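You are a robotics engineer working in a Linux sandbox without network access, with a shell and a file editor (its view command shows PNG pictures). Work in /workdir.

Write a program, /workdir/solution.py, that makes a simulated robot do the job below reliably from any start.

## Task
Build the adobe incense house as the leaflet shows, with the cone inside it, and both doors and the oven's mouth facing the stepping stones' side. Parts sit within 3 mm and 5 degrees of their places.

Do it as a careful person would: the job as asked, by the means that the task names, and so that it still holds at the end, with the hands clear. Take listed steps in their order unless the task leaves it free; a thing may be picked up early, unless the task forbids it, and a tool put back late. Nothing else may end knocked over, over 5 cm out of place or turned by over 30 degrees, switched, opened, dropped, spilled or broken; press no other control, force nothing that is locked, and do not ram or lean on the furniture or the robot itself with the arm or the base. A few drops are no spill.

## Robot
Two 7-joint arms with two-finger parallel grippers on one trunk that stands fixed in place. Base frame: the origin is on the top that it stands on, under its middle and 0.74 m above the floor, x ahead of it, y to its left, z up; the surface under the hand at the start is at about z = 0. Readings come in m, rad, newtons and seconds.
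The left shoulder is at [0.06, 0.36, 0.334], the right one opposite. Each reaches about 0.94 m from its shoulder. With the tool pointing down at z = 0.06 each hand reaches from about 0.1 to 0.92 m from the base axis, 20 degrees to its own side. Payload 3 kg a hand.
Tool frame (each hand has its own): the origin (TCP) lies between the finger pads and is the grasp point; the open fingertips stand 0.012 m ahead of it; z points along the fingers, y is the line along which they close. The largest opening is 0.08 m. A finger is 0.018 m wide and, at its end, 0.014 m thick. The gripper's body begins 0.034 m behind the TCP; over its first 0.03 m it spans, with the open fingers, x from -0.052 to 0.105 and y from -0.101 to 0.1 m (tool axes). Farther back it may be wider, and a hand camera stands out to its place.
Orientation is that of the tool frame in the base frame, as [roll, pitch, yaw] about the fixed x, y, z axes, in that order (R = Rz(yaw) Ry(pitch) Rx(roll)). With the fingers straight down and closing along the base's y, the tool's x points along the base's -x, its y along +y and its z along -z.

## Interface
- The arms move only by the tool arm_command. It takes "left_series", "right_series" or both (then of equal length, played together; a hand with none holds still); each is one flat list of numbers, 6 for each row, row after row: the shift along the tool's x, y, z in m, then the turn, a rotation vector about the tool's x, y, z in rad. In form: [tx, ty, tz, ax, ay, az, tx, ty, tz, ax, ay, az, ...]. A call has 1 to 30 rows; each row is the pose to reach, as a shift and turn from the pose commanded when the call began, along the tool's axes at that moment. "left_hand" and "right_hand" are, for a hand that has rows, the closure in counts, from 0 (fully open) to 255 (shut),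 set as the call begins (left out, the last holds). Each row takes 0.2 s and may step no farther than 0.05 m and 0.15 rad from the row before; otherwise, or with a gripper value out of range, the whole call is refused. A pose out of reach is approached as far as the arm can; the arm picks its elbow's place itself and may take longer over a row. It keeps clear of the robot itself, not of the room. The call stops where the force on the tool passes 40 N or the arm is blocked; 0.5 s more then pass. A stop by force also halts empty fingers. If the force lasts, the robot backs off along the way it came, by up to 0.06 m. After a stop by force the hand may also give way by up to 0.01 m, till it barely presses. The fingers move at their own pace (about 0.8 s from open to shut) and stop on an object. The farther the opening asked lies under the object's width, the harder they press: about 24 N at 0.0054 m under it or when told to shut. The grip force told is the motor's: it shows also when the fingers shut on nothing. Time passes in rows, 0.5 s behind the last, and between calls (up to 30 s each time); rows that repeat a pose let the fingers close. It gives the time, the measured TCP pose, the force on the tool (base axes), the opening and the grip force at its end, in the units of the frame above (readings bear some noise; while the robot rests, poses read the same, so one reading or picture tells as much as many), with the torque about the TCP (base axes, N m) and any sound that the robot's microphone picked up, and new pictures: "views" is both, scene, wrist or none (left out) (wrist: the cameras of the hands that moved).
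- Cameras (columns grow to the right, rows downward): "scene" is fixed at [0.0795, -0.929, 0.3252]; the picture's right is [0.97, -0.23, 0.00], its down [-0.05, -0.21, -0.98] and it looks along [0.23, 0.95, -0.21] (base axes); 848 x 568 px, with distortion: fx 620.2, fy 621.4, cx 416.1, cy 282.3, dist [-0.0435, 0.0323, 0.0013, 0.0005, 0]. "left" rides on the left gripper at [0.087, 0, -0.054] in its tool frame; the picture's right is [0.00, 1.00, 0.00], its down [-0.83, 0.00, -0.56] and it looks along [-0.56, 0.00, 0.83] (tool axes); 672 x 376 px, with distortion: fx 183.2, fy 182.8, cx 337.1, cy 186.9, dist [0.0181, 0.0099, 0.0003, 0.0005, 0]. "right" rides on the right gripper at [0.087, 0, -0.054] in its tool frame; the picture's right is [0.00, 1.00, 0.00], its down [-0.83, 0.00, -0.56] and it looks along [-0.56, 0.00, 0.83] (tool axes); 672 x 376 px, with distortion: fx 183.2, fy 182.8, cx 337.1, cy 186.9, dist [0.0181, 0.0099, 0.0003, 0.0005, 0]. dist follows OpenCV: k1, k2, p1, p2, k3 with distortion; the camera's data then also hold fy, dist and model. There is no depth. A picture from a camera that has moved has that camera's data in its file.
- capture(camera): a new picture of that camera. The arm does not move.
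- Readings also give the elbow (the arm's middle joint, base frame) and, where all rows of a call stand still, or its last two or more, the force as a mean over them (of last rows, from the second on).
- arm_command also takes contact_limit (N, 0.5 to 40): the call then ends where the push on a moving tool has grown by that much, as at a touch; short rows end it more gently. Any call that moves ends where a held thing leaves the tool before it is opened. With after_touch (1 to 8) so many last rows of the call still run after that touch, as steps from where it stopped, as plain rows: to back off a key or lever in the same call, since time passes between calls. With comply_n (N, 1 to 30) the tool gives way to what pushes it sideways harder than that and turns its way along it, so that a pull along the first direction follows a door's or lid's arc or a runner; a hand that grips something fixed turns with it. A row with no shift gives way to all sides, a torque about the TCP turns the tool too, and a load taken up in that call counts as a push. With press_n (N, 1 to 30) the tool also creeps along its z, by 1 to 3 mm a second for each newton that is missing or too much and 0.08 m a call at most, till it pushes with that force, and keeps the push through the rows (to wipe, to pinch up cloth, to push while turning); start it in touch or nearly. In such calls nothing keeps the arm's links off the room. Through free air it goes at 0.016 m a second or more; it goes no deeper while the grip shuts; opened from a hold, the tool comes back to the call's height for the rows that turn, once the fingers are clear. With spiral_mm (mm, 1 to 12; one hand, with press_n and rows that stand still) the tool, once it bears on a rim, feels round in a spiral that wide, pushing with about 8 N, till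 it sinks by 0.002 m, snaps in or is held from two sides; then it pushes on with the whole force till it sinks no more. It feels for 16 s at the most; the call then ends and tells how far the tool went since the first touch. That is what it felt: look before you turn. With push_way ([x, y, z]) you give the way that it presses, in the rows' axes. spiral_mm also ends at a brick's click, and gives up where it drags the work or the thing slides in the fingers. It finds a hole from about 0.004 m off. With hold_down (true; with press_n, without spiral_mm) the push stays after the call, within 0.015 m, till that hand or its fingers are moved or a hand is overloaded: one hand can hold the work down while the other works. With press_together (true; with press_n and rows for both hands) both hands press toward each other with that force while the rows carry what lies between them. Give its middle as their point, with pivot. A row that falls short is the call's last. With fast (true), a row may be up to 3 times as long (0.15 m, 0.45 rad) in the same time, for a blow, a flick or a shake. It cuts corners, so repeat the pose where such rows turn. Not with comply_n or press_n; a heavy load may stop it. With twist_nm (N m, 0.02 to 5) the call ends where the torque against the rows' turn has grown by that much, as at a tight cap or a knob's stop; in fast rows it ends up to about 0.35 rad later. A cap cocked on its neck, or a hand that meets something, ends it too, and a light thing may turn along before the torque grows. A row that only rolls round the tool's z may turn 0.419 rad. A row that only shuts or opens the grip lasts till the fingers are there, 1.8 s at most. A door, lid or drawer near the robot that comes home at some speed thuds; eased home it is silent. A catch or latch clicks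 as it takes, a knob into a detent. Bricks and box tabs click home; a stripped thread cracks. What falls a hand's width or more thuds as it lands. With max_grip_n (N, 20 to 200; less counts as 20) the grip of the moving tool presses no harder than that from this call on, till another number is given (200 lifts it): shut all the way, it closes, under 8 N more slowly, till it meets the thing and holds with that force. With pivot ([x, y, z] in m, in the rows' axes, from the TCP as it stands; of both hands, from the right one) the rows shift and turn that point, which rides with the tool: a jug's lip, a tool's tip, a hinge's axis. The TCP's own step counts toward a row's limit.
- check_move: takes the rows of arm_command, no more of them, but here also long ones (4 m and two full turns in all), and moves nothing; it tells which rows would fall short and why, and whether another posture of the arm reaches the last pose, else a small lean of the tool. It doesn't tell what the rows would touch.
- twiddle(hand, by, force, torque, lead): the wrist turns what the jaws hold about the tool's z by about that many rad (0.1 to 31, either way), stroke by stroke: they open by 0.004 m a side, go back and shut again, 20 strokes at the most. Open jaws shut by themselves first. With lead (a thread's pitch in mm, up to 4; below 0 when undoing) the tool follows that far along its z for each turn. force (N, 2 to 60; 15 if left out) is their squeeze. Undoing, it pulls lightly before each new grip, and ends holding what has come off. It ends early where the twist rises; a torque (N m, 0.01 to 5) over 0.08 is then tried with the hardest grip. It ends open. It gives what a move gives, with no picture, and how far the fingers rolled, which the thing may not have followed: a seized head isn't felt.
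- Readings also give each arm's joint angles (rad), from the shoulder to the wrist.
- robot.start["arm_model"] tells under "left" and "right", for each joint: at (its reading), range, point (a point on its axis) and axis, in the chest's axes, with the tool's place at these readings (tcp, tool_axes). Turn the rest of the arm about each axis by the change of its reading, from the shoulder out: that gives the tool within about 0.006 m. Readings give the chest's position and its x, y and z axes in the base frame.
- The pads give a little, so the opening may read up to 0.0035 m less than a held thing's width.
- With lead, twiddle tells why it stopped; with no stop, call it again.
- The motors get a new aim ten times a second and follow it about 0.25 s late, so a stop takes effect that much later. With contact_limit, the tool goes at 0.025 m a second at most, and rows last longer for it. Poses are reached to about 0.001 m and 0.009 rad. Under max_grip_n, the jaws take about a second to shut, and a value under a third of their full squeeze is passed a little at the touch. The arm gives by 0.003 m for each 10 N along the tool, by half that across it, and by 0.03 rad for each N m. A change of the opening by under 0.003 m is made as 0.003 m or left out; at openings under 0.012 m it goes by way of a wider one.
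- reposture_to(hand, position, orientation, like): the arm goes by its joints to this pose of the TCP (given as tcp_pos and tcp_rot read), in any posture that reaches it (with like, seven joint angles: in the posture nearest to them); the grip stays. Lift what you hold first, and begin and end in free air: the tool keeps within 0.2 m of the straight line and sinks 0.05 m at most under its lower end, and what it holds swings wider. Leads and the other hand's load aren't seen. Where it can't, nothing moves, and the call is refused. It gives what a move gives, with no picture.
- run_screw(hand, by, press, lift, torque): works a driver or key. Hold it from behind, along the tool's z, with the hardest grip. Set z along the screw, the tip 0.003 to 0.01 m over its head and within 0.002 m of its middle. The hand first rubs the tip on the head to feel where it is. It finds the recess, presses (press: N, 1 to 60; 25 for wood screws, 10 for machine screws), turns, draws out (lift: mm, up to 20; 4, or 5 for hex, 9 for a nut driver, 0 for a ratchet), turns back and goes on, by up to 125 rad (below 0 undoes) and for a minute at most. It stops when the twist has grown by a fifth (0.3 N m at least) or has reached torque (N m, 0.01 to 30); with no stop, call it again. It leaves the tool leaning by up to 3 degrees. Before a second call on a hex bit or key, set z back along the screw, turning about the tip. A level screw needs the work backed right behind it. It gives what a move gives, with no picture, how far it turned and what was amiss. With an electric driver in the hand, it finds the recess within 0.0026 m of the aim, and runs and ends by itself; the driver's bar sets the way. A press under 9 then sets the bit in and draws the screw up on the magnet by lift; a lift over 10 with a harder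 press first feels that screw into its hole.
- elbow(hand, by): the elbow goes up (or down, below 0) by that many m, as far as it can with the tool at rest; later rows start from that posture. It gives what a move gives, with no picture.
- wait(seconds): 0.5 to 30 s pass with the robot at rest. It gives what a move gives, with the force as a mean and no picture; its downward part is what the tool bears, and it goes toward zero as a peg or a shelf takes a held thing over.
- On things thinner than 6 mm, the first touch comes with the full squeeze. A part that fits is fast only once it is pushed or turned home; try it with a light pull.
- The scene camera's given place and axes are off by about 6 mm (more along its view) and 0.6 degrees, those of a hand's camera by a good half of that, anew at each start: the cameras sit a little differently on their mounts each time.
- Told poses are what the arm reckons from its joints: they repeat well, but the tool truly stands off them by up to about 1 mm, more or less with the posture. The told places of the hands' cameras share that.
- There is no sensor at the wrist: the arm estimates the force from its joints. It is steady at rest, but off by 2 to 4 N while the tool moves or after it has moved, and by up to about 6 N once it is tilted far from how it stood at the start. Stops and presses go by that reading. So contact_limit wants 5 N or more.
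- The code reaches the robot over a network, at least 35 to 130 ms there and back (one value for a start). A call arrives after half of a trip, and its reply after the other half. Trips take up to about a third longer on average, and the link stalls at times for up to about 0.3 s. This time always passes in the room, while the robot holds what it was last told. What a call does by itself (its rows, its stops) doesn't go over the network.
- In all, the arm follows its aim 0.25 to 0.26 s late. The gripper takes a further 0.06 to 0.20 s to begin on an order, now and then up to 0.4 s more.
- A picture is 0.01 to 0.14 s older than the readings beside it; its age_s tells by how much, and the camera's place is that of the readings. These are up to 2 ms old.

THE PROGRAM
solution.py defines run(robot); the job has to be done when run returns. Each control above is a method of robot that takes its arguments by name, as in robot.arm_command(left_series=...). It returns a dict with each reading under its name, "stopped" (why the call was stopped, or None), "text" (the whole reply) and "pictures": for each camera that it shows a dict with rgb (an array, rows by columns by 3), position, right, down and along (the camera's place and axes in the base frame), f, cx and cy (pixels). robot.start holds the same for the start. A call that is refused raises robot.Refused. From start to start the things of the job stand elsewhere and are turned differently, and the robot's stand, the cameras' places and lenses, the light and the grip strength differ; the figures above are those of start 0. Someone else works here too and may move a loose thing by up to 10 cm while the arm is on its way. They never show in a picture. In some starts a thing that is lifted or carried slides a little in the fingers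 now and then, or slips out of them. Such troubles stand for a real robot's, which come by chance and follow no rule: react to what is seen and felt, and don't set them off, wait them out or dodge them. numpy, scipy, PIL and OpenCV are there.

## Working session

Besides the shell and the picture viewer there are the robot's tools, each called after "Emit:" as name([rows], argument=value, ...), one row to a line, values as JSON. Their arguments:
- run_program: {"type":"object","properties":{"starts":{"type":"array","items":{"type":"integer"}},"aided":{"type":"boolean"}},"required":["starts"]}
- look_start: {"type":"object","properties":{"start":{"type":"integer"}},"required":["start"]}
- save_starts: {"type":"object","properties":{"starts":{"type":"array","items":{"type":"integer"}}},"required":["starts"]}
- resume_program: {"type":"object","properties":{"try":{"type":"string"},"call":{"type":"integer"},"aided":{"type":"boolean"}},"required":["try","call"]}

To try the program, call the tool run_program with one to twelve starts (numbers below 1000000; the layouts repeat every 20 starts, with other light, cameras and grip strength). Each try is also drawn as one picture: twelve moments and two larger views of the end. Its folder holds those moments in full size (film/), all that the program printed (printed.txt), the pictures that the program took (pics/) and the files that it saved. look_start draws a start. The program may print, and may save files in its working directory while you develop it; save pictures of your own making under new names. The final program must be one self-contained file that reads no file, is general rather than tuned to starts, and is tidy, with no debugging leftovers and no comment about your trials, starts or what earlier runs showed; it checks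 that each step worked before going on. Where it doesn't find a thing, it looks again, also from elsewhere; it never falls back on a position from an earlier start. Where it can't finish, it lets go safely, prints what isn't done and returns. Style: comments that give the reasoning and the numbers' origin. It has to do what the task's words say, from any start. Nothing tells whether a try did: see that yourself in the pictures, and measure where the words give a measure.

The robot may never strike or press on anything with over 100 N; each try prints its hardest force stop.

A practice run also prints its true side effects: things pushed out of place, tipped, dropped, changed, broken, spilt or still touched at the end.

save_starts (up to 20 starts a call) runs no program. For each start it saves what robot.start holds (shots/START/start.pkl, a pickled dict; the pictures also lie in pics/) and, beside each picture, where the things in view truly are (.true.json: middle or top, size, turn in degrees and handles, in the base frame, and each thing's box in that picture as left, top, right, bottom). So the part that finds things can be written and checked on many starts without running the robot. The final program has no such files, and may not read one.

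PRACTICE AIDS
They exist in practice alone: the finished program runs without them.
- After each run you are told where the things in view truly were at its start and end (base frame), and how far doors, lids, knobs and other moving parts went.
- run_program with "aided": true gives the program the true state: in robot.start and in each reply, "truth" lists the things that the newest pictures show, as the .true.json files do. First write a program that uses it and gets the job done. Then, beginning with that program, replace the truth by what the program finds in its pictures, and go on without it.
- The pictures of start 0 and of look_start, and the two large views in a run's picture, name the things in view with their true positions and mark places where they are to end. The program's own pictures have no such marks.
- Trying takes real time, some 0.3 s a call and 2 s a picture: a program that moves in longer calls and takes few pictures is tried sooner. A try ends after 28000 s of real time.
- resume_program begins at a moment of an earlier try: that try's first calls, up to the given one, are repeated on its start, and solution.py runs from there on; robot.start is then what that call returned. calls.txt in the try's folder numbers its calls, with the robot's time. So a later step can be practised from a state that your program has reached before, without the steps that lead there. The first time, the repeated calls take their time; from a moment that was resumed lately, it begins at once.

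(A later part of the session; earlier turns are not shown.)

```bash
cd /workdir; cat src/a_head.py; cat src/f_arm.py
```

```text
"""Builds the adobe incense house.

The hands' cameras survey the table, and a model of each thing is found by its colours and then
fitted to the pictures' edges. For each step of the leaflet an arm, a grasp and a route are chosen
that keep clear of all else. The part is measured again before it is gripped, followed in the fingers,
lowered into its seat by sight and touch, and checked there. Whatever does not go as planned ends in a
new survey; parts that have fallen are found and stood up, and those that sit badly are set in anew.
"""
import functools
import itertools

import cv2
import numpy as np
from scipy import fft, ndimage
from scipy.spatial import ConvexHull
from scipy.spatial.transform import Rotation

MM = 0.001
DEG = np.pi / 180
SIDE = {"left": 1, "right": -1}
X, Y, Z = np.eye(3)


# ----------------------------------------------------------------------------
# Poses (4 x 4 matrices, metres)
# ----------------------------------------------------------------------------

def pose(shift=(0, 0, 0), turn=(0, 0, 0)):
    matrix = np.eye(4)
    matrix[:3, :3] = Rotation.from_rotvec(np.array(turn, float)).as_matrix()
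    matrix[:3, 3] = shift
    return matrix


def flat_pose(x, y, yaw=0.0, z=0.0):
    return pose((x, y, z), (0, 0, yaw))


def lifted(matrix, height):
    return pose((0, 0, height)) @ matrix


def inverse(matrix):
    return np.linalg.inv(matrix)


def apply(matrix, points):
    return np.asarray(points) @ matrix[:3, :3].T + matrix[:3, 3]


def yaw_of(matrix):
    return np.arctan2(matrix[1, 0] - matrix[0, 1], matrix[0, 0] + matrix[1, 1])


def tilt_of(matrix):
    return np.arccos(np.clip(matrix[2, 2], -1, 1))


def wrap(angle, period=2 * np.pi):
    return (angle + period / 2) % period - period / 2


def unit(vectors):
    return vectors / (np.linalg.norm(vectors, axis=-1, keepdims=True) + 1e-12)




# ----------------------------------------------------------------------------
# The arms
# ----------------------------------------------------------------------------

class Trouble(Exception):
    """A step did not go as planned; the message tells what was seen or felt."""


FINGERS_DOWN = np.diag([-1.0, 1.0, -1.0, 1.0])
FULL_OPENING = 0.08
RISE = np.array([0, 0, 1.0, 0, 0, 0])
# Joint angles at home: the shoulder is wound so that the elbow is upright once the arm has swung in to the work.
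HOME_POSTURE = [0.48, -0.25, -1.16, 2.1, -0.25, 1.16, -1.79]
# A shoulder that has turned over goes back by way of two postures with the upper arm nearly upright.
# By the arm's model the hand then sinks 60 mm; on the direct way it would swing 0.3 m down and out.
UNWINDING = [[-2.66, 0.25, 1.98, 2.1, -0.25, 1.16, -1.79], [-1.4, -0.1, 0.6, 2.1, 0.1, 1.1, -2.0]]


def stance(x, y, z, heading=0.0, pitch=0.0, roll=0.0):
    """A pose of the tool. With no pitch or roll the fingers point straight down.

    The heading is the way the hand's camera looks, and counts whole turns of the wrist.
    Pitch swings the fingers that way, roll swings them along their closing line."""
    return np.array([x, y, z, heading, pitch, roll], float)


def tool_at(at):
    return pose(at[:3], Rotation.from_euler("ZYX", at[3:] * (1, -1, 1)).as_rotvec()) @ FINGERS_DOWN


def stance_of(tool, near):
    """The stance of a tool pose, with the heading that lies nearest to `near`."""
    axes = tool @ FINGERS_DOWN
    heading = near + wrap(np.arctan2(axes[1, 0], axes[0, 0]) - near)
    return stance(*tool[:3, 3], heading, np.arcsin(np.clip(axes[2, 0], -1, 1)), np.arctan2(axes[2, 1], axes[2, 2]))


def fingers_of(at):
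    """The way that the fingers point."""
    (sin_h, sin_p, sin_r), (cos_h, cos_p, cos_r) = np.sin(at[3:]), np.cos(at[3:])
    return np.array([sin_p * cos_r * cos_h - sin_r * sin_h, sin_p * cos_r * sin_h + sin_r * cos_h, -cos_p * cos_r])


def raised(at, height, along_fingers=False):
    """The stance brought up to a height: straight up, or back along the fingers."""
    way = fingers_of(at) if along_fingers else Z
    return at + max(height - at[2], 0) * stance(*way / way[2])


def likeness(stances, other):
    """1 for the same stance, falling to nothing over the distance in which an arm's reach can differ."""
    return np.exp(-(((stances - other) / (0.04, 0.04, 0.04, 0.45, 0.25, 0.25)) ** 2).sum(-1))


def steps_along(start, waypoints, step, turn, holds=0):
    """Stances along straight legs, no more than `step` and `turn` apart, repeated at corners and at the end."""
    found = []
    for end, following in zip(waypoints, list(waypoints[1:]) + [waypoints[-1]]):
        change = end - start
        count = int(max(np.linalg.norm(change[:3]) / step, np.linalg.norm(change[3:]) / turn)) + 1
        found += [start + change * number / count for number in range(1, count + 1)]
        if unit(change[:3]) @ unit((following - end)[:3]) < 0.8:
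            found += [end] * holds
        start = end
    return found


class Arm:
    """Every move is reckoned from the measured pose, which takes out the arm's steady error."""

    def __init__(self, robot, hand):
        self.robot, self.hand, self.side = robot, hand, SIDE[hand]
        self.reply = robot.start
        self.mount = Mount(robot.start, hand)
        # Out of the other arm's way, 80 mm above the leaflets, and turned to the middle of the headings in use.
        self.home = stance(0.44, 0.72 * self.side, 0.36, -70 * DEG * self.side)
        self.setbacks = []  # Stances at which something has gone wrong.

    @property
    def tool(self):
        return tool_pose(self.reply, self.hand)

    @property
    def opening(self):
        return self.reply[self.hand + "_grip_width"]

    @property
    def stance(self):
        return self.stance_for(self.tool)

    @property
    def at_home(self):
        return np.linalg.norm(self.stance[:3] - self.home[:3]) < 0.02

    def easiest_heading(self, point):
        """By the arm's model the wrist turns 164 degrees either way from here."""
        x, y = point[:2] - SHOULDER[self.hand]
        return np.arctan2(y, x) - self.side * 45 * DEG

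    def stance_for(self, tool):
        return stance_of(tool, self.easiest_heading(tool[:2, 3] - 0.207 * tool[:2, 2]))

    def strain(self, at):
        """A rough cost of how near a stance lies to the ends of the joints' ranges; infinite beyond them."""
        # By the arm's model the last joint lies 0.207 m behind the fingers and 0.088 m beside the wrist,
        # which can be 0.21 to 0.72 m from the shoulder; a swivelled elbow gains a little more.
        fingers = fingers_of(at)
        slant = np.arccos(-fingers[2])
        joint = at[:3] - 0.207 * fingers
        twist = abs(at[3] - self.easiest_heading(joint))
        joint -= (*SHOULDER[self.hand], 0.334)
        outward = joint * (1, 1, 0)
        reach = np.linalg.norm(joint - 0.088 * unit(outward - fingers * (fingers @ outward)))
        if not 0.15 < reach < 0.7 or twist > 170 * DEG or slant > 62 * DEG:
            return np.inf
        return (max(0.28 - reach, 0) / 0.02 + max(reach - 0.55, 0) / 0.05 + max(twist - 125 * DEG, 0) / (12 * DEG)
                + twist / (360 * DEG) + slant / (12 * DEG) + sum(2.5 * likeness(at, other) for other in self.setbacks))

    def series(self, stances):
        rows, turn = [], np.zeros(3)
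        for at in stances:
            change = inverse(self.tool) @ tool_at(at)
            short = Rotation.from_matrix(change[:3, :3]).as_rotvec()
            # Past half a turn the rotation vector has to grow on, or the wrist would go round the other way.
            turn = min((short, short - 2 * np.pi * unit(short)), key=lambda option: np.linalg.norm(option - turn))
            rows += [*change[:3, 3], *turn]
        return {self.hand + "_series": [float(value) for value in rows]}

    def can_follow(self, waypoints):
        for step in (0.1, 0.15, 0.2, 0.3):
            rows = steps_along(self.stance, waypoints, step, 4 * step)
            if len(rows) <= 30:
                break
        try:
            reply = self.robot.check_move(**self.series(rows))
        except self.robot.Refused as refusal:
            print(f"The {self.hand} arm's way cannot be checked: {refusal}")
            return False
        if self.hand + " hand would fall short" in reply: show_check(self.hand, rows, reply)  # DEV
        return self.hand + " hand would fall short" not in reply

    def play(self, rows, **options):
        """Run through the rows; gives the reason if the arm stopped on the way."""
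        for first in range(0, len(rows), 24):
            part = rows[first:first + 24]
            try:
                self.reply = self.robot.arm_command(**self.series(part), **options)
            except self.robot.Refused as refusal:
                raise Trouble(f"the {self.hand} arm's move was refused ({refusal})") from refusal
            if self.reply["stopped"]:
                return self.reply["stopped"]
            miss = stance_of(self.tool, part[-1][3]) - part[-1]
            if np.linalg.norm(miss[:3]) > 7 * MM or np.linalg.norm(miss[3:]) > 0.035:
                print("short", show(part[-1]), show(self.stance), self.reply["text"][-330:])  # DEV
                self.setbacks.append(rows[-1])
                raise Trouble(f"the {self.hand} arm fell short of its aim")
        return None

    def go(self, *waypoints, step=0.04):
        """Through free air. The arm runs a row late, so corners are held for two more rows."""
        stopped = self.play(steps_along(self.stance, waypoints, step, 0.11, 2))
        if stopped:
            raise Trouble(f"the {self.hand} arm stopped: {stopped}")

    def trim(self, at):
        """Close in on a stance. The joints stick and slip, so half a millimetre is the best to hope for."""
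        for _ in range(3):
            miss = self.stance - at
            if np.linalg.norm(miss[:2]) < 0.5 * MM and abs(miss[2]) < 0.7 * MM and np.linalg.norm(miss[3:]) < 0.4 * DEG:
                break
            self.go(at)
        print("     trim", show(self.stance - at))  # DEV

    def feel(self, at, step):
        """Move with care, `step` to a row; tells whether the hand met something on the way."""
        # 7 N is just above the error of the arm's force reading.
        stopped = self.play(steps_along(self.stance, [at], step, 0.05, 1), contact_limit=7)
        print("     feel", show(self.stance - at), bool(stopped), self.reply[self.hand + "_wrist_force"], self.opening)  # DEV
        return bool(stopped)

    def grip(self, opening):
        closure = int(round(255 * (1 - opening / FULL_OPENING)))
        self.reply = self.robot.arm_command(**{self.hand + "_series": [0.0] * 6, self.hand + "_hand": closure})

    def look(self):
        self.reply = self.robot.wait(seconds=0.5)
        return View({**self.reply, "pictures": self.robot.capture(camera=self.hand)["pictures"]}, self.hand, self.mount)

    def settle_home(self):
        """Go to the home pose by the joints, which also puts a wandering elbow back in its place."""
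        angles = Rotation.from_matrix(tool_at(self.home)[:3, :3]).as_euler("xyz")
        swing, lean = self.reply[self.hand + "_joint angles"][:2]
        for posture in UNWINDING * (swing < -1.6 and lean > 0) + [HOME_POSTURE]:
            try:
                self.reply = self.robot.reposture_to(hand=self.hand, position=self.home[:3].tolist(),
                                                     orientation=angles.tolist(), like=posture)
            except self.robot.Refused as refusal:
                print(f"The {self.hand} arm keeps its posture: {refusal}")
                return
            print("     posture", self.hand, self.reply[self.hand + "_joint angles"])  # DEV
            if self.reply["stopped"]:
                raise Trouble(f"the {self.hand} arm stopped: {self.reply['stopped']}")
```

```bash
cd /workdir; cat src/g_plan.py
```

```text
# ----------------------------------------------------------------------------
# Planning: grasps, clearances and routes
# ----------------------------------------------------------------------------

def in_corridor(at, farthest):
    """The stance, moved out from the arms' feet and the mast, and back to `farthest` from the leaflets."""
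    nearest = 0.35 - 0.18 * min(((abs(at[1]) - 0.36) / 0.3) ** 2, 1)
    return stance(np.clip(at[0], nearest, farthest), *at[1:])


# A finger may brush a beam, which has bevelled edges and play in its notches.
BEAM_CORE = Shape([block((-52, 52), (-2.5, 2.5), (0, 10), "timber")])


class Obstacles:
    """Fixed things, the robot's own body and the table, to measure clearances against."""

    def __init__(self, things, body=KEEP_OUT):
        self.solids = [(apply(thing.at, piece.points), piece.planes @ inverse(thing.at)) for thing in [*things, *body]
                       for piece in (BEAM_CORE if thing.name == "beam" else thing.shape).pieces]
        self.low = np.array([points.min(0) for points, _ in self.solids])
        self.high = np.array([points.max(0) for points, _ in self.solids])

    def gap(self, things, least=20 * MM, table=True):
        """The least clearance of some things, up to `least`. Face planes give a safe lower bound."""
        for thing in things:
            for piece in thing.shape.pieces:
                points = apply(thing.at, piece.points)
                if table:
                    least = min(least, points[:, 2].min())
                apart = np.maximum(self.low - points.max(0), points.min(0) - self.high).max(1)
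                for number in np.nonzero(apart < least)[0]:
                    other_points, other_planes = self.solids[number]
                    planes = piece.planes @ inverse(thing.at)
                    least = min(least, max(apart[number],
                                           ((points @ other_planes[:, :3].T).min(0) + other_planes[:, 3]).max(),
                                           ((other_points @ planes[:, :3].T).min(0) + planes[:, 3]).max()))
        return least

    def hand_gap(self, at, opening, load=None):
        """The clearance of a whole hand, and of its load (a thing in the tool's frame)."""
        tool = tool_at(at)
        carried = [load.moved(tool @ load.at)] if load else []
        return self.gap(hand_things(tool, opening) + [Thing("hand", FITTINGS, tool)] + carried)

    def crowding(self, at, opening, along_fingers=False, part=None, finger_margin=1 * MM):
        """The cost of coming down to a stance: 0 with room to spare, infinite with none.

        The fingers may touch the part, the rest of the hand may not."""
        finger_gap, hand_gap = 4 * MM, 16 * MM
        for rise in (0, 0.012, 0.03, 0.055, 0.085):
            tool = tool_at(raised(at, at[2] + rise, along_fingers))
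            palm, *fingers = hand_things(tool, opening)
            rest = [palm, Thing("hand", FITTINGS, tool)]
            finger_gap, hand_gap = self.gap(fingers, finger_gap), self.gap(rest, hand_gap)
            if part and not rise:
                hand_gap = Obstacles([part]).gap(rest, hand_gap)
            if finger_gap < finger_margin or hand_gap < 4 * MM:
                return np.inf
        return (4 * MM - finger_gap) / (1.5 * MM) + (16 * MM - hand_gap) / (4 * MM)

    def routes(self, start, end, opening, load=None):
        """Clear ways up, across and down again, lowest first."""
        needed = max(0.8 * min(self.hand_gap(at, opening, load) for at in (start, end)), 3 * MM)
        # At 0.18 m a carried wall clears the house; at 0.34 m it clears the leaflets.
        for height, farthest, slanting in itertools.product((0.18, 0.25, 0.34), (1.0, 0.36), (True, False)):
            first, last = raised(start, height), raised(end, height)
            way = [in_corridor(at, farthest) for at in [first] + steps_along(first, [last], 0.15, 1.2)]
            if slanting and np.allclose([way[0], way[-1]], [first, last]):
                continue
            if not slanting:
                way = [first] + way + [last]
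            checked = steps_along(start, way + [end], 0.02, 0.15) if slanting else steps_along(first, way, 0.02, 0.15)
            if all(self.hand_gap(at, opening, load) > needed for at in checked):
                way = [start] + way + [end]
                yield [at for before, at in zip(way, way[1:]) if not np.allclose(before, at)] or [end]


OPEN_TABLE = Obstacles([])


class Grasp:
    """The tool's pose in a part's frame, the width held, and the openings before and after."""

    def __init__(self, tool, width, wide, loose, cost, along_fingers, exact=False, turning=False):
        self.tool, self.cost = tool, cost
        self.width, self.wide, self.loose = width * MM, wide * MM, loose * MM
        self.along_fingers = along_fingers  # The way that the hand comes and goes; otherwise straight down and up.
        self.exact = exact  # It keeps the part well enough in place to set it into a seat.
        self.turning = turning  # It serves to turn a fallen part over.

    def hover(self, at):
        """The stance for a first look: fingertips above every loose part, and well above this stance."""
        return raised(at, max(0.11, at[2] + 0.045), self.along_fingers)

    def lifted_clear(self, at, load):
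        """The stance in which the lift ends. A fallen part goes straight up, out of whatever it lies among."""
        if self.turning:
            return at + (0.085 - load.moved(tool_at(at) @ load.at).points[:, 2].min()).clip(0.03) * RISE
        return self.hover(at)


def upright_grasp(kind, x, floor, heading, pitch, width, spare, cost):
    # The finger's end is 12 mm ahead of the tool's origin and reaches 9.3 mm to each side.
    tip = 12 * np.array([abs(np.sin(pitch)), np.cos(pitch)]) + 9.3 * np.array([np.cos(pitch), abs(np.sin(pitch))])
    # At a beam's end the fingers reach no farther in than upright ones would. Laid far over, they reach just
    # past the part's middle, which keeps the hand off what it leans away from; a round part may creep out then.
    laid_over = not -40 * DEG < pitch < 28 * DEG
    reach = 9.3 if abs(x) > 40 else 6.5 if laid_over else tip[0]
    back = np.sign(pitch) * (tip[0] - reach)
    tool = tool_at(stance((x - back * np.cos(heading)) * MM, -back * np.sin(heading) * MM, (floor + tip[1]) * MM, heading, pitch))
    # Between two beams there is room only for the least step that the jaws can make.
    return Grasp(tool, width, width + 2 * spare, width + (3.3 if spare < 6 else 6), cost,
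                 abs(pitch) > 20 * DEG and "wall" not in kind, exact=not (laid_over and kind in SEEM_ROUND))


ANY_WAY, TWO_WAYS, CROSSWAYS = range(0, 360, 15), (0, 180), (90, 270)
# A pad may lie right across the oven's mouth, but not on one edge of it.
OVEN_WAYS = [angle for angle in ANY_WAY if angle % 180 not in (15, 165)]
WALL_HOLDS = [(0, 37, TWO_WAYS, 10, 6, 0), (0, 52, TWO_WAYS, 10, 6, 3)]
# Where to hold each part: x, height of the fingertips, headings, width, the spare room for each finger on the
# way down (mm, degrees), and a cost. The free holds keep the fingertips a millimetre or more above the rim of
# the part's seat; the dear ones are for getting a part out of a tight spot.
HOLDS = {
    "holder": [(0, 8.5, ANY_WAY, 32.2, 10, 0), (0, 3.5, ANY_WAY, 32.2, 5, 4)],
    "cone": [(0, 10, ANY_WAY, 14.6, 10, 0), (0, 4, ANY_WAY, 14.6, 5, 4)],
    "door wall": WALL_HOLDS,
    "plain wall": WALL_HOLDS,
    "short wall": WALL_HOLDS + [(0, 45, CROSSWAYS, 54, 5, 4)],
    # Beside a short wall there is no room for a finger, but the beams' ends stand out of the house.
    # A beam that points away from the camera is mostly hidden by the fingers.
    "beam": [(0, 2.5, TWO_WAYS, 10, 5, 0), (49, 1, [0], 10, 5, 0), (-49, 1, [180], 10, 5, 0),
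             (49, 1, [180], 10, 5, 2), (-49, 1, [0], 10, 5, 2),
             (0, 2.5, TWO_WAYS, 10, 1.7, 6), (49, 1, TWO_WAYS, 10, 1.7, 6), (-49, 1, TWO_WAYS, 10, 1.7, 6)],
    "roof": [(BLOCK_AT[0], 10.5, range(0, 360, 90), 18, 8, 0), (0, 1.5, TWO_WAYS, 54, 6, 4)],
    "room": [(0, 12.5, CROSSWAYS, 42, 10, 0), (0, 21.5, TWO_WAYS, 36, 10, 0), (0, 21.5, CROSSWAYS, 42, 5, 2)],
    "chimney": [(0, 7, ANY_WAY, 22.2, 10, 0), (0, 18, ANY_WAY, 21.4, 5, 3)],
    "oven": [(0, 9.5, OVEN_WAYS, 41.8, 10, 0), (0, 16, OVEN_WAYS, 41.8, 5, 3)],
    "cactus": [(0, 42, TWO_WAYS, 13, 10, 0), (0, 60, range(0, 360, 30), 13, 6, 5)],
}
# The steepest pitches are for parts close to an arm's foot. Negative ones tip the camera up, out of the way.
GRASPS = {kind: [upright_grasp(kind, x, floor, heading * DEG, pitch * DEG, width, spare, cost)
                 for x, floor, headings, width, spare, cost in holds
                 for heading in headings for pitch in (0, -6, 6, -12, 12, -18, 18, -24, 24, 30, -36, 36, -45, -53)]
          for kind, holds in HOLDS.items()}

RADIAL = list(circle(0, 0, 0, 1, 24)[:-1])
LONG_WALL_PINCHES = [([Z], 60.7, (-46, 46), 0, 36.4), ([Z], 66.7, (-13, 13), 0, 33.4),
                     ([Y], 10, (-46, -13, 13, 46), 0, (16, 36, 57))]
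# Where a fallen part can be pinched: closing lines, width, and the x, y and z of points between the pads (mm).
PINCHES = {
    "holder": [(RADIAL[:12], 32.2, 0, 0, (5, 8, 11)), ([Z], 15.8, (-12, 12), 0, 8)],
    "cone": [(RADIAL[:12], 14.6, 0, 0, (7, 11, 14.5))],
    # A long wall that lies on its side can often be reached only by its tab, end to end.
    "door wall": LONG_WALL_PINCHES + [([X], 70, 0, 0, 1.5)],
    "plain wall": LONG_WALL_PINCHES + [([X], 50, 0, 0, 1.5)],
    "short wall": [([X], 54, 0, 0, (16, 36, 57)), ([Z], 66.7, 0, 0, 33.4), ([Y], 10, (-17, 0, 17), 0, (16, 36, 57))],
    "beam": [([Y, Z], 10, (-45, -25, 0, 25, 45), 0, 5)],
    "roof": [([Y], 54, (-37, 0, 37), 0, 3.3), ([Z], 6.6, (-38, 5, 38), (-20, 20), 3.3), ([X, Y], 18, -18, 0, 15)],
    "room": [([X], 42, 0, (-9, 0, 9), (8, 16, 24)), ([Y], 36, (-12, 0, 12), 0, (8, 16, 24)),
             ([Z], 32.5, (-14, 14), (-10, 10), 16.3)],
    "chimney": [(RADIAL[:12], 22.2, 0, 0, (7, 12, 17))],
    "oven": [(RADIAL[:12], 41.8, 0, 0, (8, 13, 17))],
    "cactus": [([X], 33, 0, 0, 46), ([Y], 13, 0, 0, (42, 58)), (RADIAL[:12], 25.8, 0, 0, 12), (RADIAL[3:10], 13, 0, 0, 62)],
}
# Where such a point may lie on the pad (the tool's x and z in mm), and a cost: near its corner it may work loose.
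PAD_SPOTS = [(0, 3, 0), (0, 8, 0.5), (5, 7.5, 1.5), (-5, 7.5, 1.5), (6.5, 9.3, 3), (-6.5, 9.3, 3)]
LONG_WALL_RESTS = [([Z], 0, 0), ([X, -X], 1, 0), ([Y, -Y], 2, 20)]
# How a part can rest: which of its axes may point up, how many quarter turns that is from upright, and
# the tilt (degrees) from which it settles so, at about 60 % of its tipping angle. The roof cannot stand
# on edge, so it is leaned over and let down.
RESTS = {
    "holder": [([Z], 0, 36), (RADIAL, 1, 14), ([-Z], 2, 36)],
    "cone": [([Z], 0, 20), (RADIAL, 1, 20)],
    "door wall": LONG_WALL_RESTS,
    "plain wall": LONG_WALL_RESTS,
    "short wall": [([Z], 0, 0), ([X, -X], 1, 0), ([Y, -Y], 1, 20)],
    "beam": [([Y, -Y, Z, -Z], 0, 10)],
    "roof": [([Z], 0, 75), ([-Z], 2, 20)],
    "room": [([Z], 0, 26), ([X, -X, Y, -Y], 1, 22), ([-Z], 2, 26)],
    "chimney": [([Z], 0, 24), (RADIAL, 1, 26), ([-Z], 2, 22)],
    "oven": [([Z], 0, 30), (RADIAL, 1, 10)],
    "cactus": [([Z], 0, 16), ([Y, -Y], 1, 20)],
}


def releases(part, hold, opening):
    """The two best (cost, pose over the origin) in which a part can be let go on a table, with the tool at `hold`."""
    found = []
    for ups, turns_left, slack in RESTS[part.name]:
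        for down in -np.array(ups) @ hold[:3, :3]:
            resting = np.arctan2(down[0], down[2])
            for share in (0, 0.5, 0.75, 1) if slack else [0]:
                pitch = np.sign(resting) * max(abs(resting) - share * slack * DEG, 0)
                if abs(down[1]) < 0.1 and abs(pitch) < 60 * DEG:
                    load = part.moved(tool_at(stance(0, 0, 0, 0, pitch)) @ inverse(hold))
                    at = stance(0.5, 0, -load.points[:, 2].min(), 0, pitch)
                    cost = 30 * turns_left + 3 * share + OPEN_TABLE.crowding(at, opening, True, finger_margin=0.5 * MM) / 2
                    found.append((cost, pose((*-load.centre[:2], at[2])) @ load.at))
    return sorted((option for option in found if option[0] < np.inf), key=lambda option: option[0])[:2]


def turning_grasps(part):
    """Grasps for a part that lies anyhow, with the hand swung about each closing line that is level enough."""
    solid = Obstacles([part], ())
    for lines, width, *places in PINCHES[part.name]:
        wide, loose = min(width + 14, 80), min(width + 12, 80)
        lines = np.array(lines) @ part.at[:3, :3].T
        lines = lines[np.abs(lines[:, 2]) < min(np.abs(lines[:, 2]).min() + 0.1, 0.8)]
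        points = apply(part.at, np.array(list(itertools.product(*map(np.atleast_1d, places)))) * MM)
        for line, swing in itertools.product(np.vstack([lines, -lines]), (0, -15, 15, -27, 27, -36, 36, -45, 45, -50, -55)):
            tool = tool_at(stance(0, 0, 0, np.arctan2(-line[0], line[1]), 0, np.arcsin(line[2]))) @ pose(turn=Y * swing * DEG)
            for point, (x, z, cost) in itertools.product(points, PAD_SPOTS):
                tool[:3, 3] = point - tool[:3, :3] @ (x * MM, 0, z * MM)
                # Far from its middle a part hangs heavily on the pads' friction.
                cost += np.linalg.norm(point - part.centre) / (30 * MM)
                if solid.gap(hand_things(tool, wide * MM)[1:], MM, table=False) > 0:
                    yield Grasp(inverse(part.at) @ tool, width, wide, loose, cost, True, turning=True)


def pick_options(arms, part, obstacles, grasps=None):
    """(cost, arm, grasp, stance) for each way to take the part where it stands."""
    options = []
    for grasp in grasps or (GRASPS[part.name] if part.upright else turning_grasps(part)):
        stances = [(arm, arm.stance_for(part.at @ grasp.tool)) for arm in arms]
        strains = [max(arm.strain(at), arm.strain(grasp.hover(at))) for arm, at in stances]
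        if min(strains) < np.inf:
            cost = grasp.cost + obstacles.crowding(stances[0][1], grasp.wide, grasp.along_fingers, part)
            if grasp.turning and cost < np.inf:
                cost += min((release[0] for release in releases(part, grasp.tool, grasp.loose)), default=np.inf)
            options += [(cost + strain, arm, grasp, at) for strain, (arm, at) in zip(strains, stances)]
    return [option for option in options if option[0] < np.inf]


class Placing:
    """The costs of setting a part down at any of some goals, each given as (own cost, pose)."""

    def __init__(self, goals, obstacles):
        self.goals, self.obstacles, self.known = goals, obstacles, {}

    def options(self, arm, part, grasp, hold):
        """(cost, the part's pose, stance) for an arm whose tool is at `hold` in the part's frame."""
        attitudes = releases(part, hold, grasp.loose) if grasp.turning else [(0, np.eye(4))]
        for (own_cost, goal), (release_cost, attitude) in itertools.product(self.goals, attitudes):
            tool = goal @ attitude @ hold
            # For a round part many holds and goals come to the same tool pose.
            key = arm.hand, grasp.loose, (tool.round(4) + 0.0).tobytes()
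                at = arm.stance_for(tool)
                cost = max(arm.strain(at), arm.strain(raised(at, at[2] + 0.06, grasp.turning)))
                if cost < np.inf:
                    cost += self.obstacles.crowding(at, grasp.loose, grasp.turning, finger_margin=0.5 * MM)
                self.known[key] = cost, at
            cost, at = self.known[key]
            if cost < np.inf:
                yield own_cost + release_cost + cost, goal @ attitude, at


def spots_aside(arms, part, world):
    """Goals on open table. For the part that is next to be placed, the cost of taking it on from there counts too."""
    spots, seat = world.free_spots(part), next(iter(world.open_seats()), None)
    if not (seat and seat.kind == part.name and part.upright):
        return spots
    obstacles = Obstacles(world.apart_from([part]))
    placing = Placing(world.goals(seat), obstacles)
    holds = sorted(((cost, arm, grasp) for arm in arms for grasp in GRASPS[part.name] if grasp.exact
                    for cost, _, _ in placing.options(arm, part, grasp, grasp.tool)), key=lambda hold: hold[0] + hold[2].cost)
    return [(cost + 2 * min([20] + [more + pick[0] for more, arm, grasp in holds[:30]
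                                    for pick in pick_options([arm], part.moved(spot), obstacles, [grasp])]), spot)
            for cost, spot in spots]


class Attempts:
    """Options by rising cost. One that proves out of reach makes those with like stances dearer."""

    def __init__(self, costs, limit):
        self.costs, self.limit = np.array(costs, float), limit

    def __iter__(self):
        for _ in range(self.limit):
            if np.isfinite(self.costs).any():
                self.last = self.costs.argmin()
                self.costs[self.last] = np.inf
                yield self.last

    def shun(self, arms, stances, hopeless=True):
        share = np.array([arm is arms[self.last] for arm in arms]) * likeness(np.array(stances), stances[self.last])
        self.costs += np.where(hopeless & (share > 0.9999), np.inf, 2 * share)


def plan_transfer(arms, parts, goals, world, exact=False):
    """The part, arm, grasp and route to it, such that the arm can then also set it on one of the goals."""
    placing = Placing(goals, Obstacles(world.apart_from(parts if len(parts) == 1 else [])))
    obstacles = {part: Obstacles(world.apart_from([part])) for part in parts}
    picks = [(*option, part) for part in parts for option in pick_options(arms, part, obstacles[part]) if option[2].exact >= exact]
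    # Where there are many goals, one of the cheapest holds will suit one of them.
    options = [(cost + more + abs(place[3] - pick[3]) / np.pi, part, arm, grasp, pick, place)
               for cost, arm, grasp, pick, part in sorted(picks, key=lambda option: option[0])[:6000 // max(len(goals), 1)]
               for more, _, place in placing.options(arm, part, grasp, grasp.tool)]
    if not options:
        return None
    costs, _, users, _, picks, places = zip(*options)
    attempts, approaches = Attempts(costs, 70), {}
    for number in attempts:
        cost, part, arm, grasp, pick, place = options[number]
        load, lift = part.moved(inverse(grasp.tool)), pick + part.lift * RISE
        top = grasp.lifted_clear(lift, load)
        if (part, arm, grasp) not in approaches:
            way = next(obstacles[part].routes(arm.stance, grasp.hover(pick), grasp.wide), None)
            leaving = [load.moved(tool_at(at) @ load.at) for at in steps_along(lift, [top], 8 * MM, 1)]
            # A fallen part may rub along what it has been leaning on.
            clear = way and obstacles[part].gap(leaving) > (-3 if grasp.turning else 1) * MM
            approaches[part, arm, grasp] = way if clear and arm.can_follow(way + [pick, lift, top]) else None
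        way = approaches[part, arm, grasp]
        if not way:
            attempts.shun(users, picks)
            continue
        onward = next(obstacles[part].routes(top, over_place(load, place, world), grasp.width, load), None)
        if onward and arm.can_follow(way + onward + [place]):
            print("  plan", part.name, arm.hand, f"cost {cost:.1f}", show(pick), show(place), len(way), len(onward), f"{onward[-2][2]:.2f}")  # DEV
            return part, arm, grasp, way
        attempts.shun(users, places, hopeless=False)
    return None


def over_place(load, place, world):
    """The stance for a first look at a place: with the load above the whole house, which may have been moved."""
    foot = load.moved(tool_at(place) @ load.at).points[:, 2].min()
    top = max(item.points[:, 2].max() for item in world.group(world.plinth))
    return place + max(top - foot + 12 * MM, 45 * MM) * RISE


def slides(part, obstacles):
    """Each way in which a part can slide to where it has more room, with the (cost, length) of such slides."""
    def room(shift):
        return obstacles.gap([part.moved(pose(shift) @ part.at)], 70 * MM, table=False)

    now = room((0, 0, 0))
    # A part that is sunk in a slot cannot slide; any other may rub along what it leans on.
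    for way in RADIAL if now > -4 * MM else []:
        options = []
        for length in np.arange(10, 150, 10) * MM:
            then, (x, y, _) = room(way * length), part.centre + way * length
            if then < min(now, 0) - 1.5 * MM:
                break
            if then > max(now, 0) + 8 * MM:
                options.append(((70 * MM - then) / (8 * MM) + length / (50 * MM) + np.hypot(x - 0.32, y / 2) / 0.08, length))
        if options:
            yield way, sorted(options)


def pushing_stances(part, way):
    """(cost, stance) of shut fingers 4 mm behind a part, low enough to catch 3 mm of its side."""
    def gap(at):
        return solid.gap(hand_things(tool_at(at), 0)[1:], 0.1, table=False)

    solid, ahead = Obstacles([part], ()), stance(*way)
    # The fingertips pass 2 mm over the table, the beams' board or one of the thicker bases.
    for floor, aside, turn, pitch in itertools.product(
            np.array([2, 8, 17.5]) * MM, (0, -0.25, 0.25), np.arange(0, 360, 45) * DEG, np.array([0, -20, 20, -35]) * DEG):
        x, y, _ = part.centre + part.shape.radius * (aside * np.cross(Z, way) - way) - 30 * MM * way
        at = stance(x, y, floor + (12 * np.cos(pitch) + 9.3 * abs(np.sin(pitch))) * MM, np.arctan2(way[1], way[0]) + turn, pitch)
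        for _ in range(4):
            at += (gap(at) - 4 * MM) * ahead
        if gap(at + 3 * MM * RISE + 8 * MM * ahead) < 0:
            # Off its middle, or with an edge of the fingers, the part is apt to turn away.
            yield floor / (4 * MM) + 6 * abs(aside) + abs(np.sin(2 * turn)), at


def plan_push(arms, part, world):
    """An arm, its route to behind a part, and the stroke with which its shut fingers slide that into the open; or None."""
    obstacles, options = Obstacles(world.apart_from([part])), []
    for way, lengths in slides(part, obstacles):
        lengths = [option for option in lengths if world.is_bare(world.views, part, part.centre + way * option[1])]
        for cost, at in pushing_stances(part, way) if lengths else []:
            cost += obstacles.crowding(at, 0, part=part)
            free = 0
            while cost < np.inf and free < 0.15 and obstacles.hand_gap(at + stance(*way * (free + 10 * MM)), 0) > 1 * MM:
                free += 10 * MM
            for more, length in [option for option in lengths if option[1] < free][:3]:
                stroke = stance(*way * (length + 4 * MM))
                more += obstacles.crowding(at + stroke, 0)
                for arm in arms:
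                    start = arm.stance_for(tool_at(at))
                    strain = max(map(arm.strain, (start, start + stroke, raised(start, 0.11))))
                    options.append((cost + more + strain, arm, start, stroke))
    attempts = Attempts([option[0] for option in options], 40)
    for number in attempts:
        cost, arm, start, stroke = options[number]
        way = next(obstacles.routes(arm.stance, raised(start, 0.11), 0), None)
        if way and arm.can_follow(way + [start, start + stroke, raised(start + stroke, 0.11)]):
            print("  push plan", part.name, arm.hand, f"cost {cost:.1f}", show(start), show(stroke), len(options))  # DEV
            return arm, way + [start], stroke
        attempts.shun(*list(zip(*options))[1:3])
    return None


def plan_look(arms, point, side, eyes, floor, world, hiding=()):
    """An arm and its route to a view of a point from one side (a base-frame angle), or None.

    The camera may stand at any of the eyes (degrees off that side, distance, height), with the tool above the floor."""
    obstacles = Obstacles(world.apart_from([]))
    hiding = list(hiding) + BODY + [thing for thing in world.apart_from([]) if thing.name == "leaflet"]
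    options = []
    for arm, (off, distance, height), pitch in itertools.product(arms, eyes, (0, 20, -20)):
        angle = side + off * DEG
        eye = np.r_[point[:2] + distance * np.array([np.cos(angle), np.sin(angle)]), height]
        tool = tool_at(stance(0, 0, 0, angle + np.pi, pitch * DEG))
        tool[:3, 3] = eye - (tool @ arm.mount.told)[:3, 3]
        at = arm.stance_for(tool)
        cost = max(arm.strain(at), arm.strain(raised(at, 0.11))) + abs(off) / 15 + np.hypot(distance, height) / 0.02
        if cost < np.inf and at[2] > floor and cast(hiding, eye, unit(point - eye)[None])[0][0] > np.linalg.norm(point - eye):
            options.append((cost + 2 * obstacles.crowding(at, FULL_OPENING, finger_margin=3.9 * MM), arm, at))
    attempts = Attempts([option[0] for option in options], 15)
    for number in attempts:
        cost, arm, at = options[number]
        way = next(obstacles.routes(arm.stance, raised(at, 0.11), FULL_OPENING), None)
        if way and arm.can_follow(way + [at]):
            print("  look plan", arm.hand, f"cost {cost:.1f}", show(at))  # DEV
            return arm, way + [at]
        attempts.shun(*list(zip(*options))[1:])
    return None
```

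```bash
cd /workdir; sed -n 1,330p src/i_job.py
```

```text
# ----------------------------------------------------------------------------
# The job
# ----------------------------------------------------------------------------

# Stances (x, y, z, heading, pitch; m and degrees) from which the left hand's camera covers its half of
# the work area, mirrored for the right. The second round sees it from other sides.
SURVEYS = [[(0.42, 0.47, 0.27, 0, -15), (0.45, 0.28, 0.27, 0, -25), (0.45, 0.09, 0.27, 0, -25),
            (0.27, 0.06, 0.2, 0, -30), (0.29, 0.2, 0.2, -20, -30), (0.36, 0.33, 0.2, -80, -10)],
           [(0.38, 0.42, 0.22, 40, -15), (0.36, 0.22, 0.22, 60, -15), (0.36, 0.02, 0.2, -30, -25),
            (0.3, 0.0, 0.2, -160, -5), (0.34, 0.2, 0.2, -140, -5), (0.38, 0.4, 0.22, -120, -5)]]
# A hand camera's mount is off by some millimetres and about half a degree.
MOUNT_SPREAD = np.r_[[5 * MM] * 3, [0.5 * DEG] * 3]
# Tries at a seat: twice where it is seen, then a play's width aside (mm along and across the hand's heading).
NUDGES = [(0, 0), (0, 0), (-0.8, 0), (0.8, 0), (0, 0.8), (0, -0.8), (-1.6, 0), (1.6, 0)]
# Places for a camera (degrees off the side wanted, distance, height): near and low for a part's front,
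# higher where it is not known what lies about.
FRONT_EYES = [(off, *place) for off in (0, -20, 20, -40, 40, -60, 60)
              for place in ((0.09, 0.085), (0.1, 0.11), (0.12, 0.14), (0.13, 0.18))]
ROUND_EYES = [(off, *place) for off in (0, -20, 20) for place in ((0.11, 0.15), (0.07, 0.185), (0.11, 0.185), (0.16, 0.21))]
# Seconds; the job takes about 2000 if nothing goes wrong.
TIME_LIMIT = 4800


class Load:
    """A part in a hand.

    Its pose there is known best from where it stood. The hand's camera cannot tell distance
    to better than a millimetre, so its pictures serve only to follow a change."""

    def __init__(self, part, arm, grasp, at, view, others):
        self.part, self.arm, self.grasp = part, arm, grasp
        self.at = self.seen = at  # In the tool's frame: where it is, and where pictures make it seem to be.
        self.in_sight = True  # The latest picture did not refute that.
        # It swivels about the middle of what the pads cover.
        pad = np.mgrid[-9:10, :1, -6:11].reshape(3, -1).T * MM
        covered = part.shape.distance(apply(inverse(at), pad + (0, grasp.width / 2 - 1.5 * MM, 0))) < 0
        self.pinch = pose(pad[covered].mean(0) if covered.any() else (0, 0, 0))
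        self.seen, self.first_support = self.fitted(view, others, (1 * MM, 0.3 * MM, 1 * MM), 0.5 * DEG)
        print("     held", f"{self.first_support:.2f}", show(self.seen @ inverse(self.at)))  # DEV
        if self.first_support < 0.5:
            raise Trouble(f"the {part.name} does not lie in the hand as it should")

    def stance_for(self, goal):
        return stance_of(goal @ inverse(self.at), self.arm.stance[3])

    def fitted(self, view, others, shifts, spin, drop=0.0, swivel=0.0):
        """The pose in the tool's frame that fits the view, from a start that much lower and turned, and its support.

        It may shift ahead, between the pads and downward, and spin between them."""
        frame = view.tool @ self.pinch @ pose(turn=Y * stance_of(view.tool, 0)[4])
        trial = self.part.moved(frame @ pose(Z * drop, Y * swivel) @ inverse(frame) @ view.tool @ self.seen)
        fit([view], [freedom := Freedom([trial], frame @ pose(Z * drop), shifts, Y * spin)], others)
        # A scrap of outline fits anywhere.
        return inverse(view.tool) @ trial.at, freedom.support * min(freedom.seen / 25, 1)

    def track(self, view, others):
        """Follow the part if it has swivelled or slid; gives the change, in the tool's frame.

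        Against another background an outline seems to move by up to a pixel, and some of it fades. So a
        change has to be clearly better borne out, and a mixed one is tried only where no simple one will do."""
        seen, (points, support) = self.seen, borne_out([view], self.part.moved(view.tool @ self.seen), others)
        tried = [support]  # DEV
        drops, swivels = np.array([0, 5, 10, 16]) * MM, np.array([0, -15, 15]) * DEG
        simple = [(Z * 3 * MM, 0, drop, 0) for drop in drops] + [((0, 0, 0), 6 * DEG, 0, swivel) for swivel in swivels]
        mixed = [((2 * MM, 0.3 * MM, 3 * MM), 6 * DEG, *start) for start in itertools.product(drops, swivels)]
        for share, motions in ((0.85, simple), (0.7, mixed)):
            if support < share * self.first_support:
                trial, own = max((self.fitted(view, others, *motion) for motion in motions), key=lambda result: result[1])
                tried.append(own)  # DEV
                if own > support + 0.25:
                    seen, support = trial, own
        change = seen @ inverse(self.seen)
        print(f"     track #{view.number} {support:.2f}", *[f"{x:.2f}" for x in tried[:5]], "" if seen is self.seen else "MOVED " + show(change))  # DEV
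        self.in_sight = support > 0.5 or points < 20
        if self.in_sight:
            self.at, self.seen = change @ self.at, seen
        self.part.at = view.tool @ self.at
        return change


class Builder:
    def __init__(self, robot):
        self.arms = [Arm(robot, hand) for hand in SIDE]
        self.world = World()
        self.load = None
        self.along_fingers = False  # How the hand that is down has to come back up.
        self.refits = dict.fromkeys(SEATS, 0)  # How often a part was found to sit badly.

    # ---- Getting an overview

    def park_at_start(self):
        """Up and away from the leaflets, then aside; the arm that is already farther aside goes first."""
        for arm in sorted(self.arms, key=lambda arm: -arm.side * arm.stance[1]):
            up = raised(arm.stance, arm.home[2])
            arm.go(up, stance(0.45, *up[1:]), arm.home)
            arm.settle_home()

    def load_of(self, arm):
        return self.load if self.load and self.load.arm is arm else None

    def find_way(self, arm, end, onward=()):
        """A route that is clear of all things and that the arm can follow, and go on from; or None."""
        load = self.load_of(arm)
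        obstacles = Obstacles(self.world.apart_from([load.part] if load else []))
        routes = obstacles.routes(arm.stance, end, arm.opening, load and load.part.moved(load.at))
        return next((way for way in itertools.islice(routes, 4) if arm.can_follow(way + list(onward))), None)

    def go_home(self, arm):
        way = self.find_way(arm, arm.home)
        if not way:
            # From above the leaflets the joints can take their own way.
            way = [raised(arm.stance, 0.14), in_corridor(raised(arm.stance, 0.2), 0.36)]
            way.append(raised(way[-1], arm.home[2]))
        arm.go(*way)
        arm.settle_home()

    def sweep(self, arm, stops):
        views = []
        for x, y, z, heading, pitch in stops:
            arm.go(stance(x, y * arm.side, z, heading * arm.side * DEG, pitch * DEG))
            views.append(arm.look())
        return views

    def calibrate(self, arm, views):
        """Find the plinth, and by three close views of it the camera's true mount; gives those views."""
        _, rough = propose([Overview(view) for view in views], [make("plinth", np.eye(4))], [],
                           WORK_AREA, np.arange(0, 360, 6) * DEG, 1)[0]

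        def solve(some_views, at):
            freedom = Freedom([make("plinth", at)], at, (15 * MM, 15 * MM, 0.15 * MM), (0.15 * DEG, 0.15 * DEG, 6 * DEG))
            fit(some_views, [freedom], reaches=(12, 8, 6, 4, 3, 2, 2), mount_spread=MOUNT_SPREAD)
            return freedom.support, freedom.things[0].at, arm.mount.error

        guesses = []
        for at in (rough, rough @ flat_pose(0, 0, np.pi)):
            arm.mount.error = np.eye(4)
            guesses.append(solve(nearest_views(views, [make("plinth", at)], [], 4) or views, at))
        support, at, arm.mount.error = max(guesses, key=lambda guess: guess[0])
        if support < 0.75:
            return None
        # Over the plinth's middle the hand is clear of all else, if the plinth is well away from the leaflets.
        x, y = np.clip(at[0, 3], 0.19, 0.32), at[1, 3] * arm.side
        arm.go(stance(x, at[1, 3], 0.18, 40 * DEG * arm.side))
        close = self.sweep(arm, [(x, y, 0.1, heading, 0) for heading in (40, -50, -140)])
        arm.go(raised(arm.stance, 0.2))
        support = solve(close, at)[0]
        print("  calibrated", arm.hand, f"{support:.2f}", show(arm.mount.error))  # DEV
        return close if support > 0.85 else None

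    def first_survey(self):
        views = []
        for arm in self.arms:
            for attempt in range(4):
                own = self.sweep(arm, SURVEYS[attempt // 2])
                close = self.calibrate(arm, own)
                arm.go(stance(0.42, 0.3 * arm.side, 0.3), arm.home)
                arm.settle_home()
                if close:
                    views += own + close
                    break
            else:
                raise Trouble("the plinth was not found")
        self.world.update(views)

    def survey(self):
        """Look over the whole table again, from a second side too if something is missing; tells whether all is found."""
        for stops in SURVEYS:
            views = []
            for arm in self.arms:
                if not self.load_of(arm):
                    views += self.sweep(arm, stops)
                    self.go_home(arm)
            self.world.update(views, self.load and self.load.part)
            self.find_strays()
            if self.world.all_found():
                return True
        return False

    def look_round(self, point, eyes=ROUND_EYES, floor=0.127):
        """Views of a place from up to six sides. The floor keeps the fingertips above a long wall that stands on end."""
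        views, sides = [], list(np.arange(6) * 60 * DEG)
        for arm in sorted(self.arms, key=lambda arm: -arm.side * point[1]):
            if len(views) < 4 and not self.load_of(arm):
                arm.grip(FULL_OPENING)
                facing = arm.easiest_heading(point) + np.pi
                for side in sorted(sides, key=lambda side: arm.side * wrap(side - facing)):
                    plan = plan_look([arm], point, side, eyes, floor, self.world)
                    if plan:
                        arm.go(*plan[1])
                        views.append(arm.look())
                        sides.remove(side)
                self.go_home(arm)
        return views

    def find_strays(self):
        """Look closely wherever a part is in doubt, or a missing one may lie."""
        visited = []
        for _ in range(6):
            place = next((place for place in self.world.likely_places()
                          if all(np.linalg.norm((place - other)[:2]) > 0.05 for other in visited)), None)
            if place is None:
                return
            visited.append(place)
            self.world.identify(self.look_round(place), place, self.load and self.load.part)

    def learn_heading(self, part):
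        """Look at the part from the side where its front should be, till that is certain; tells whether it is."""
        # The oven's mouth is its only mark, and has to be seen from close by to be measured.
        sure = part.heading_known or (self.world.judge_heading(part) and part.name != "oven")
        sides = []
        while not sure:
            front = yaw_of(part.at) - np.pi / 2
            untried = [side for side in front + np.array([0, 120, -120, 60, -60, 180]) * DEG
                       if all(abs(wrap(side - other)) > 35 * DEG for other in sides)]
            if not untried:
                return False
            sides.append(untried[0])
            plan = plan_look(self.arms, part.centre, untried[0], FRONT_EYES, 0, self.world, self.world.apart_from([part]))
            if plan:
                arm, way = plan
                arm.grip(FULL_OPENING)
                arm.go(*way[:-1])
                view = arm.look()
                self.world.measure([view], part, False)
                self.world.check_surroundings(view, part)
                if arm.feel(way[-1], 5 * MM):
                    raise Trouble(f"the hand met something beside the {part.name}")
                part.views.append(arm.look())
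                self.world.measure(part.views[-1:], part, False)
                sure = self.world.judge_heading(part)
                if sure and part.name == "oven":
                    toward_eye = apply(inverse(part.at), part.views[-1].eye)
                    sure = abs(np.arctan2(toward_eye[0], -toward_eye[1])) < 65 * DEG
                    self.world.measure(part.views[-1:], part)
                arm.go(way[-2])
                self.go_home(arm)
        part.heading_known = True
        return True

    # ---- Taking a part

    def blockers(self, part):
        """What has to go before a hand can get at a part: loose things, nearest first, then the house from its top."""
        def holds_without(groups):
            return len(pick_options(self.arms, part, Obstacles(world.apart_from(sum(groups, [part])))))

        def away(other):
            return np.linalg.norm(other.centre - part.centre)

        world, built = self.world, self.world.built_from(SEATS[0])
        near = [other for other in world.parts if other.found and other not in built and 0 < away(other) < 0.2]
        gone, enough = [[other] for other in sorted(near, key=away)] + [built], 2 * holds_without([]) + 1
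        if holds_without(gone) >= enough:
            for group in gone[::-1]:
                fewer = [other for other in gone if other is not group]
                gone = fewer if holds_without(fewer) >= enough else gone
            yield from (group[-1] for group in gone)

    def move_aside(self, part):
        """Take a part and set it on open table, more upright if it has fallen; tells whether it could."""
        plan = plan_transfer(self.arms, [part], spots_aside(self.arms, part, self.world), self.world)
        if plan:
            self.take(*plan)
            self.set_aside()
        return bool(plan)

    def slide_out(self, part):
        """Push a part along the table to where there is more room round it; tells whether it could."""
        plan = part not in self.world.seated.values() and plan_push(self.arms, part, self.world)
        if plan:
            arm, way, stroke = plan
            arm.go(*way[:-1])
            arm.grip(0)
            part.in_doubt = True
            self.world.measure([arm.look()], part)
            if arm.feel(way[-1], 5 * MM):
                raise Trouble(f"the hand met something beside the {part.name}")
            arm.feel(way[-1] + stroke, 5 * MM)
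            self.world.release(part)
            part.at = pose(arm.stance[:3] - way[-1][:3]) @ part.at
            back = arm.stance - 3 * MM * unit(stroke)
            arm.go(back, raised(back, 0.11), step=8 * MM)
            self.go_home(arm)
            self.find_strays()
        return bool(plan)

    def make_way(self, parts):
        """Get one of these parts into the open, or else take away what hems one in; tells whether it could."""
        return (any(map(self.move_aside, parts)) or any(map(self.slide_out, parts))
                or any(self.move_aside(other) for part in parts for other in self.blockers(part)))

    def fetch(self, seat):
        """Take the seat's part in a hold that serves there, or else do one step toward that.

        Parts that have fallen are stood up before all else. Where a part has left its seat, those of later steps come off."""
        world = self.world
        if not world.plinth.found:
            raise Trouble("the plinth was not found")
        if self.make_way(world.strays(seat.kind)):
            return
        if not world.loose(seat.kind):
            raise Trouble(f"the {seat.kind} was not found")
        if self.make_way(world.built_from(seat)[-1:]):
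            return
        parts = [part for part in world.loose(seat.kind) if part.upright]
        plan = parts and all(map(self.learn_heading, parts)) and plan_transfer(self.arms, parts, world.goals(seat), world, True)
        if plan:
            self.take(*plan)
        elif parts and world.misfit(seat, parts[0]) < 1:
            # It is not worth taking the house apart for a margin.
            world.seated[seat.name] = parts[0]
        elif not self.make_way(parts):
            raise Trouble(f"no arm can take the {seat.kind} where it is")

    def side_views(self, arm, part):
        """A view from about a quarter turn aside, where there is room: it tells the distance that a first view cannot."""
        here, obstacles = arm.stance, Obstacles(self.world.apart_from([]))
        options = [stance(*part.centre[:2], here[2], here[3] + turn * DEG, pitch * DEG)
                   for turn in (80, -80, 55, -55) for pitch in (0, -15)]
        for at in sorted(options, key=lambda at: arm.strain(at) - abs(at[3] - here[3]) / (10 * DEG)):
            if (arm.strain(at) < np.inf and arm.can_follow([at, here])
                    and all(obstacles.hand_gap(step, arm.opening) > 12 * MM for step in steps_along(here, [at], 0.02, 0.15))):
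                arm.go(at)
                view = arm.look()
                arm.go(here)
                return [view]
        return []
```

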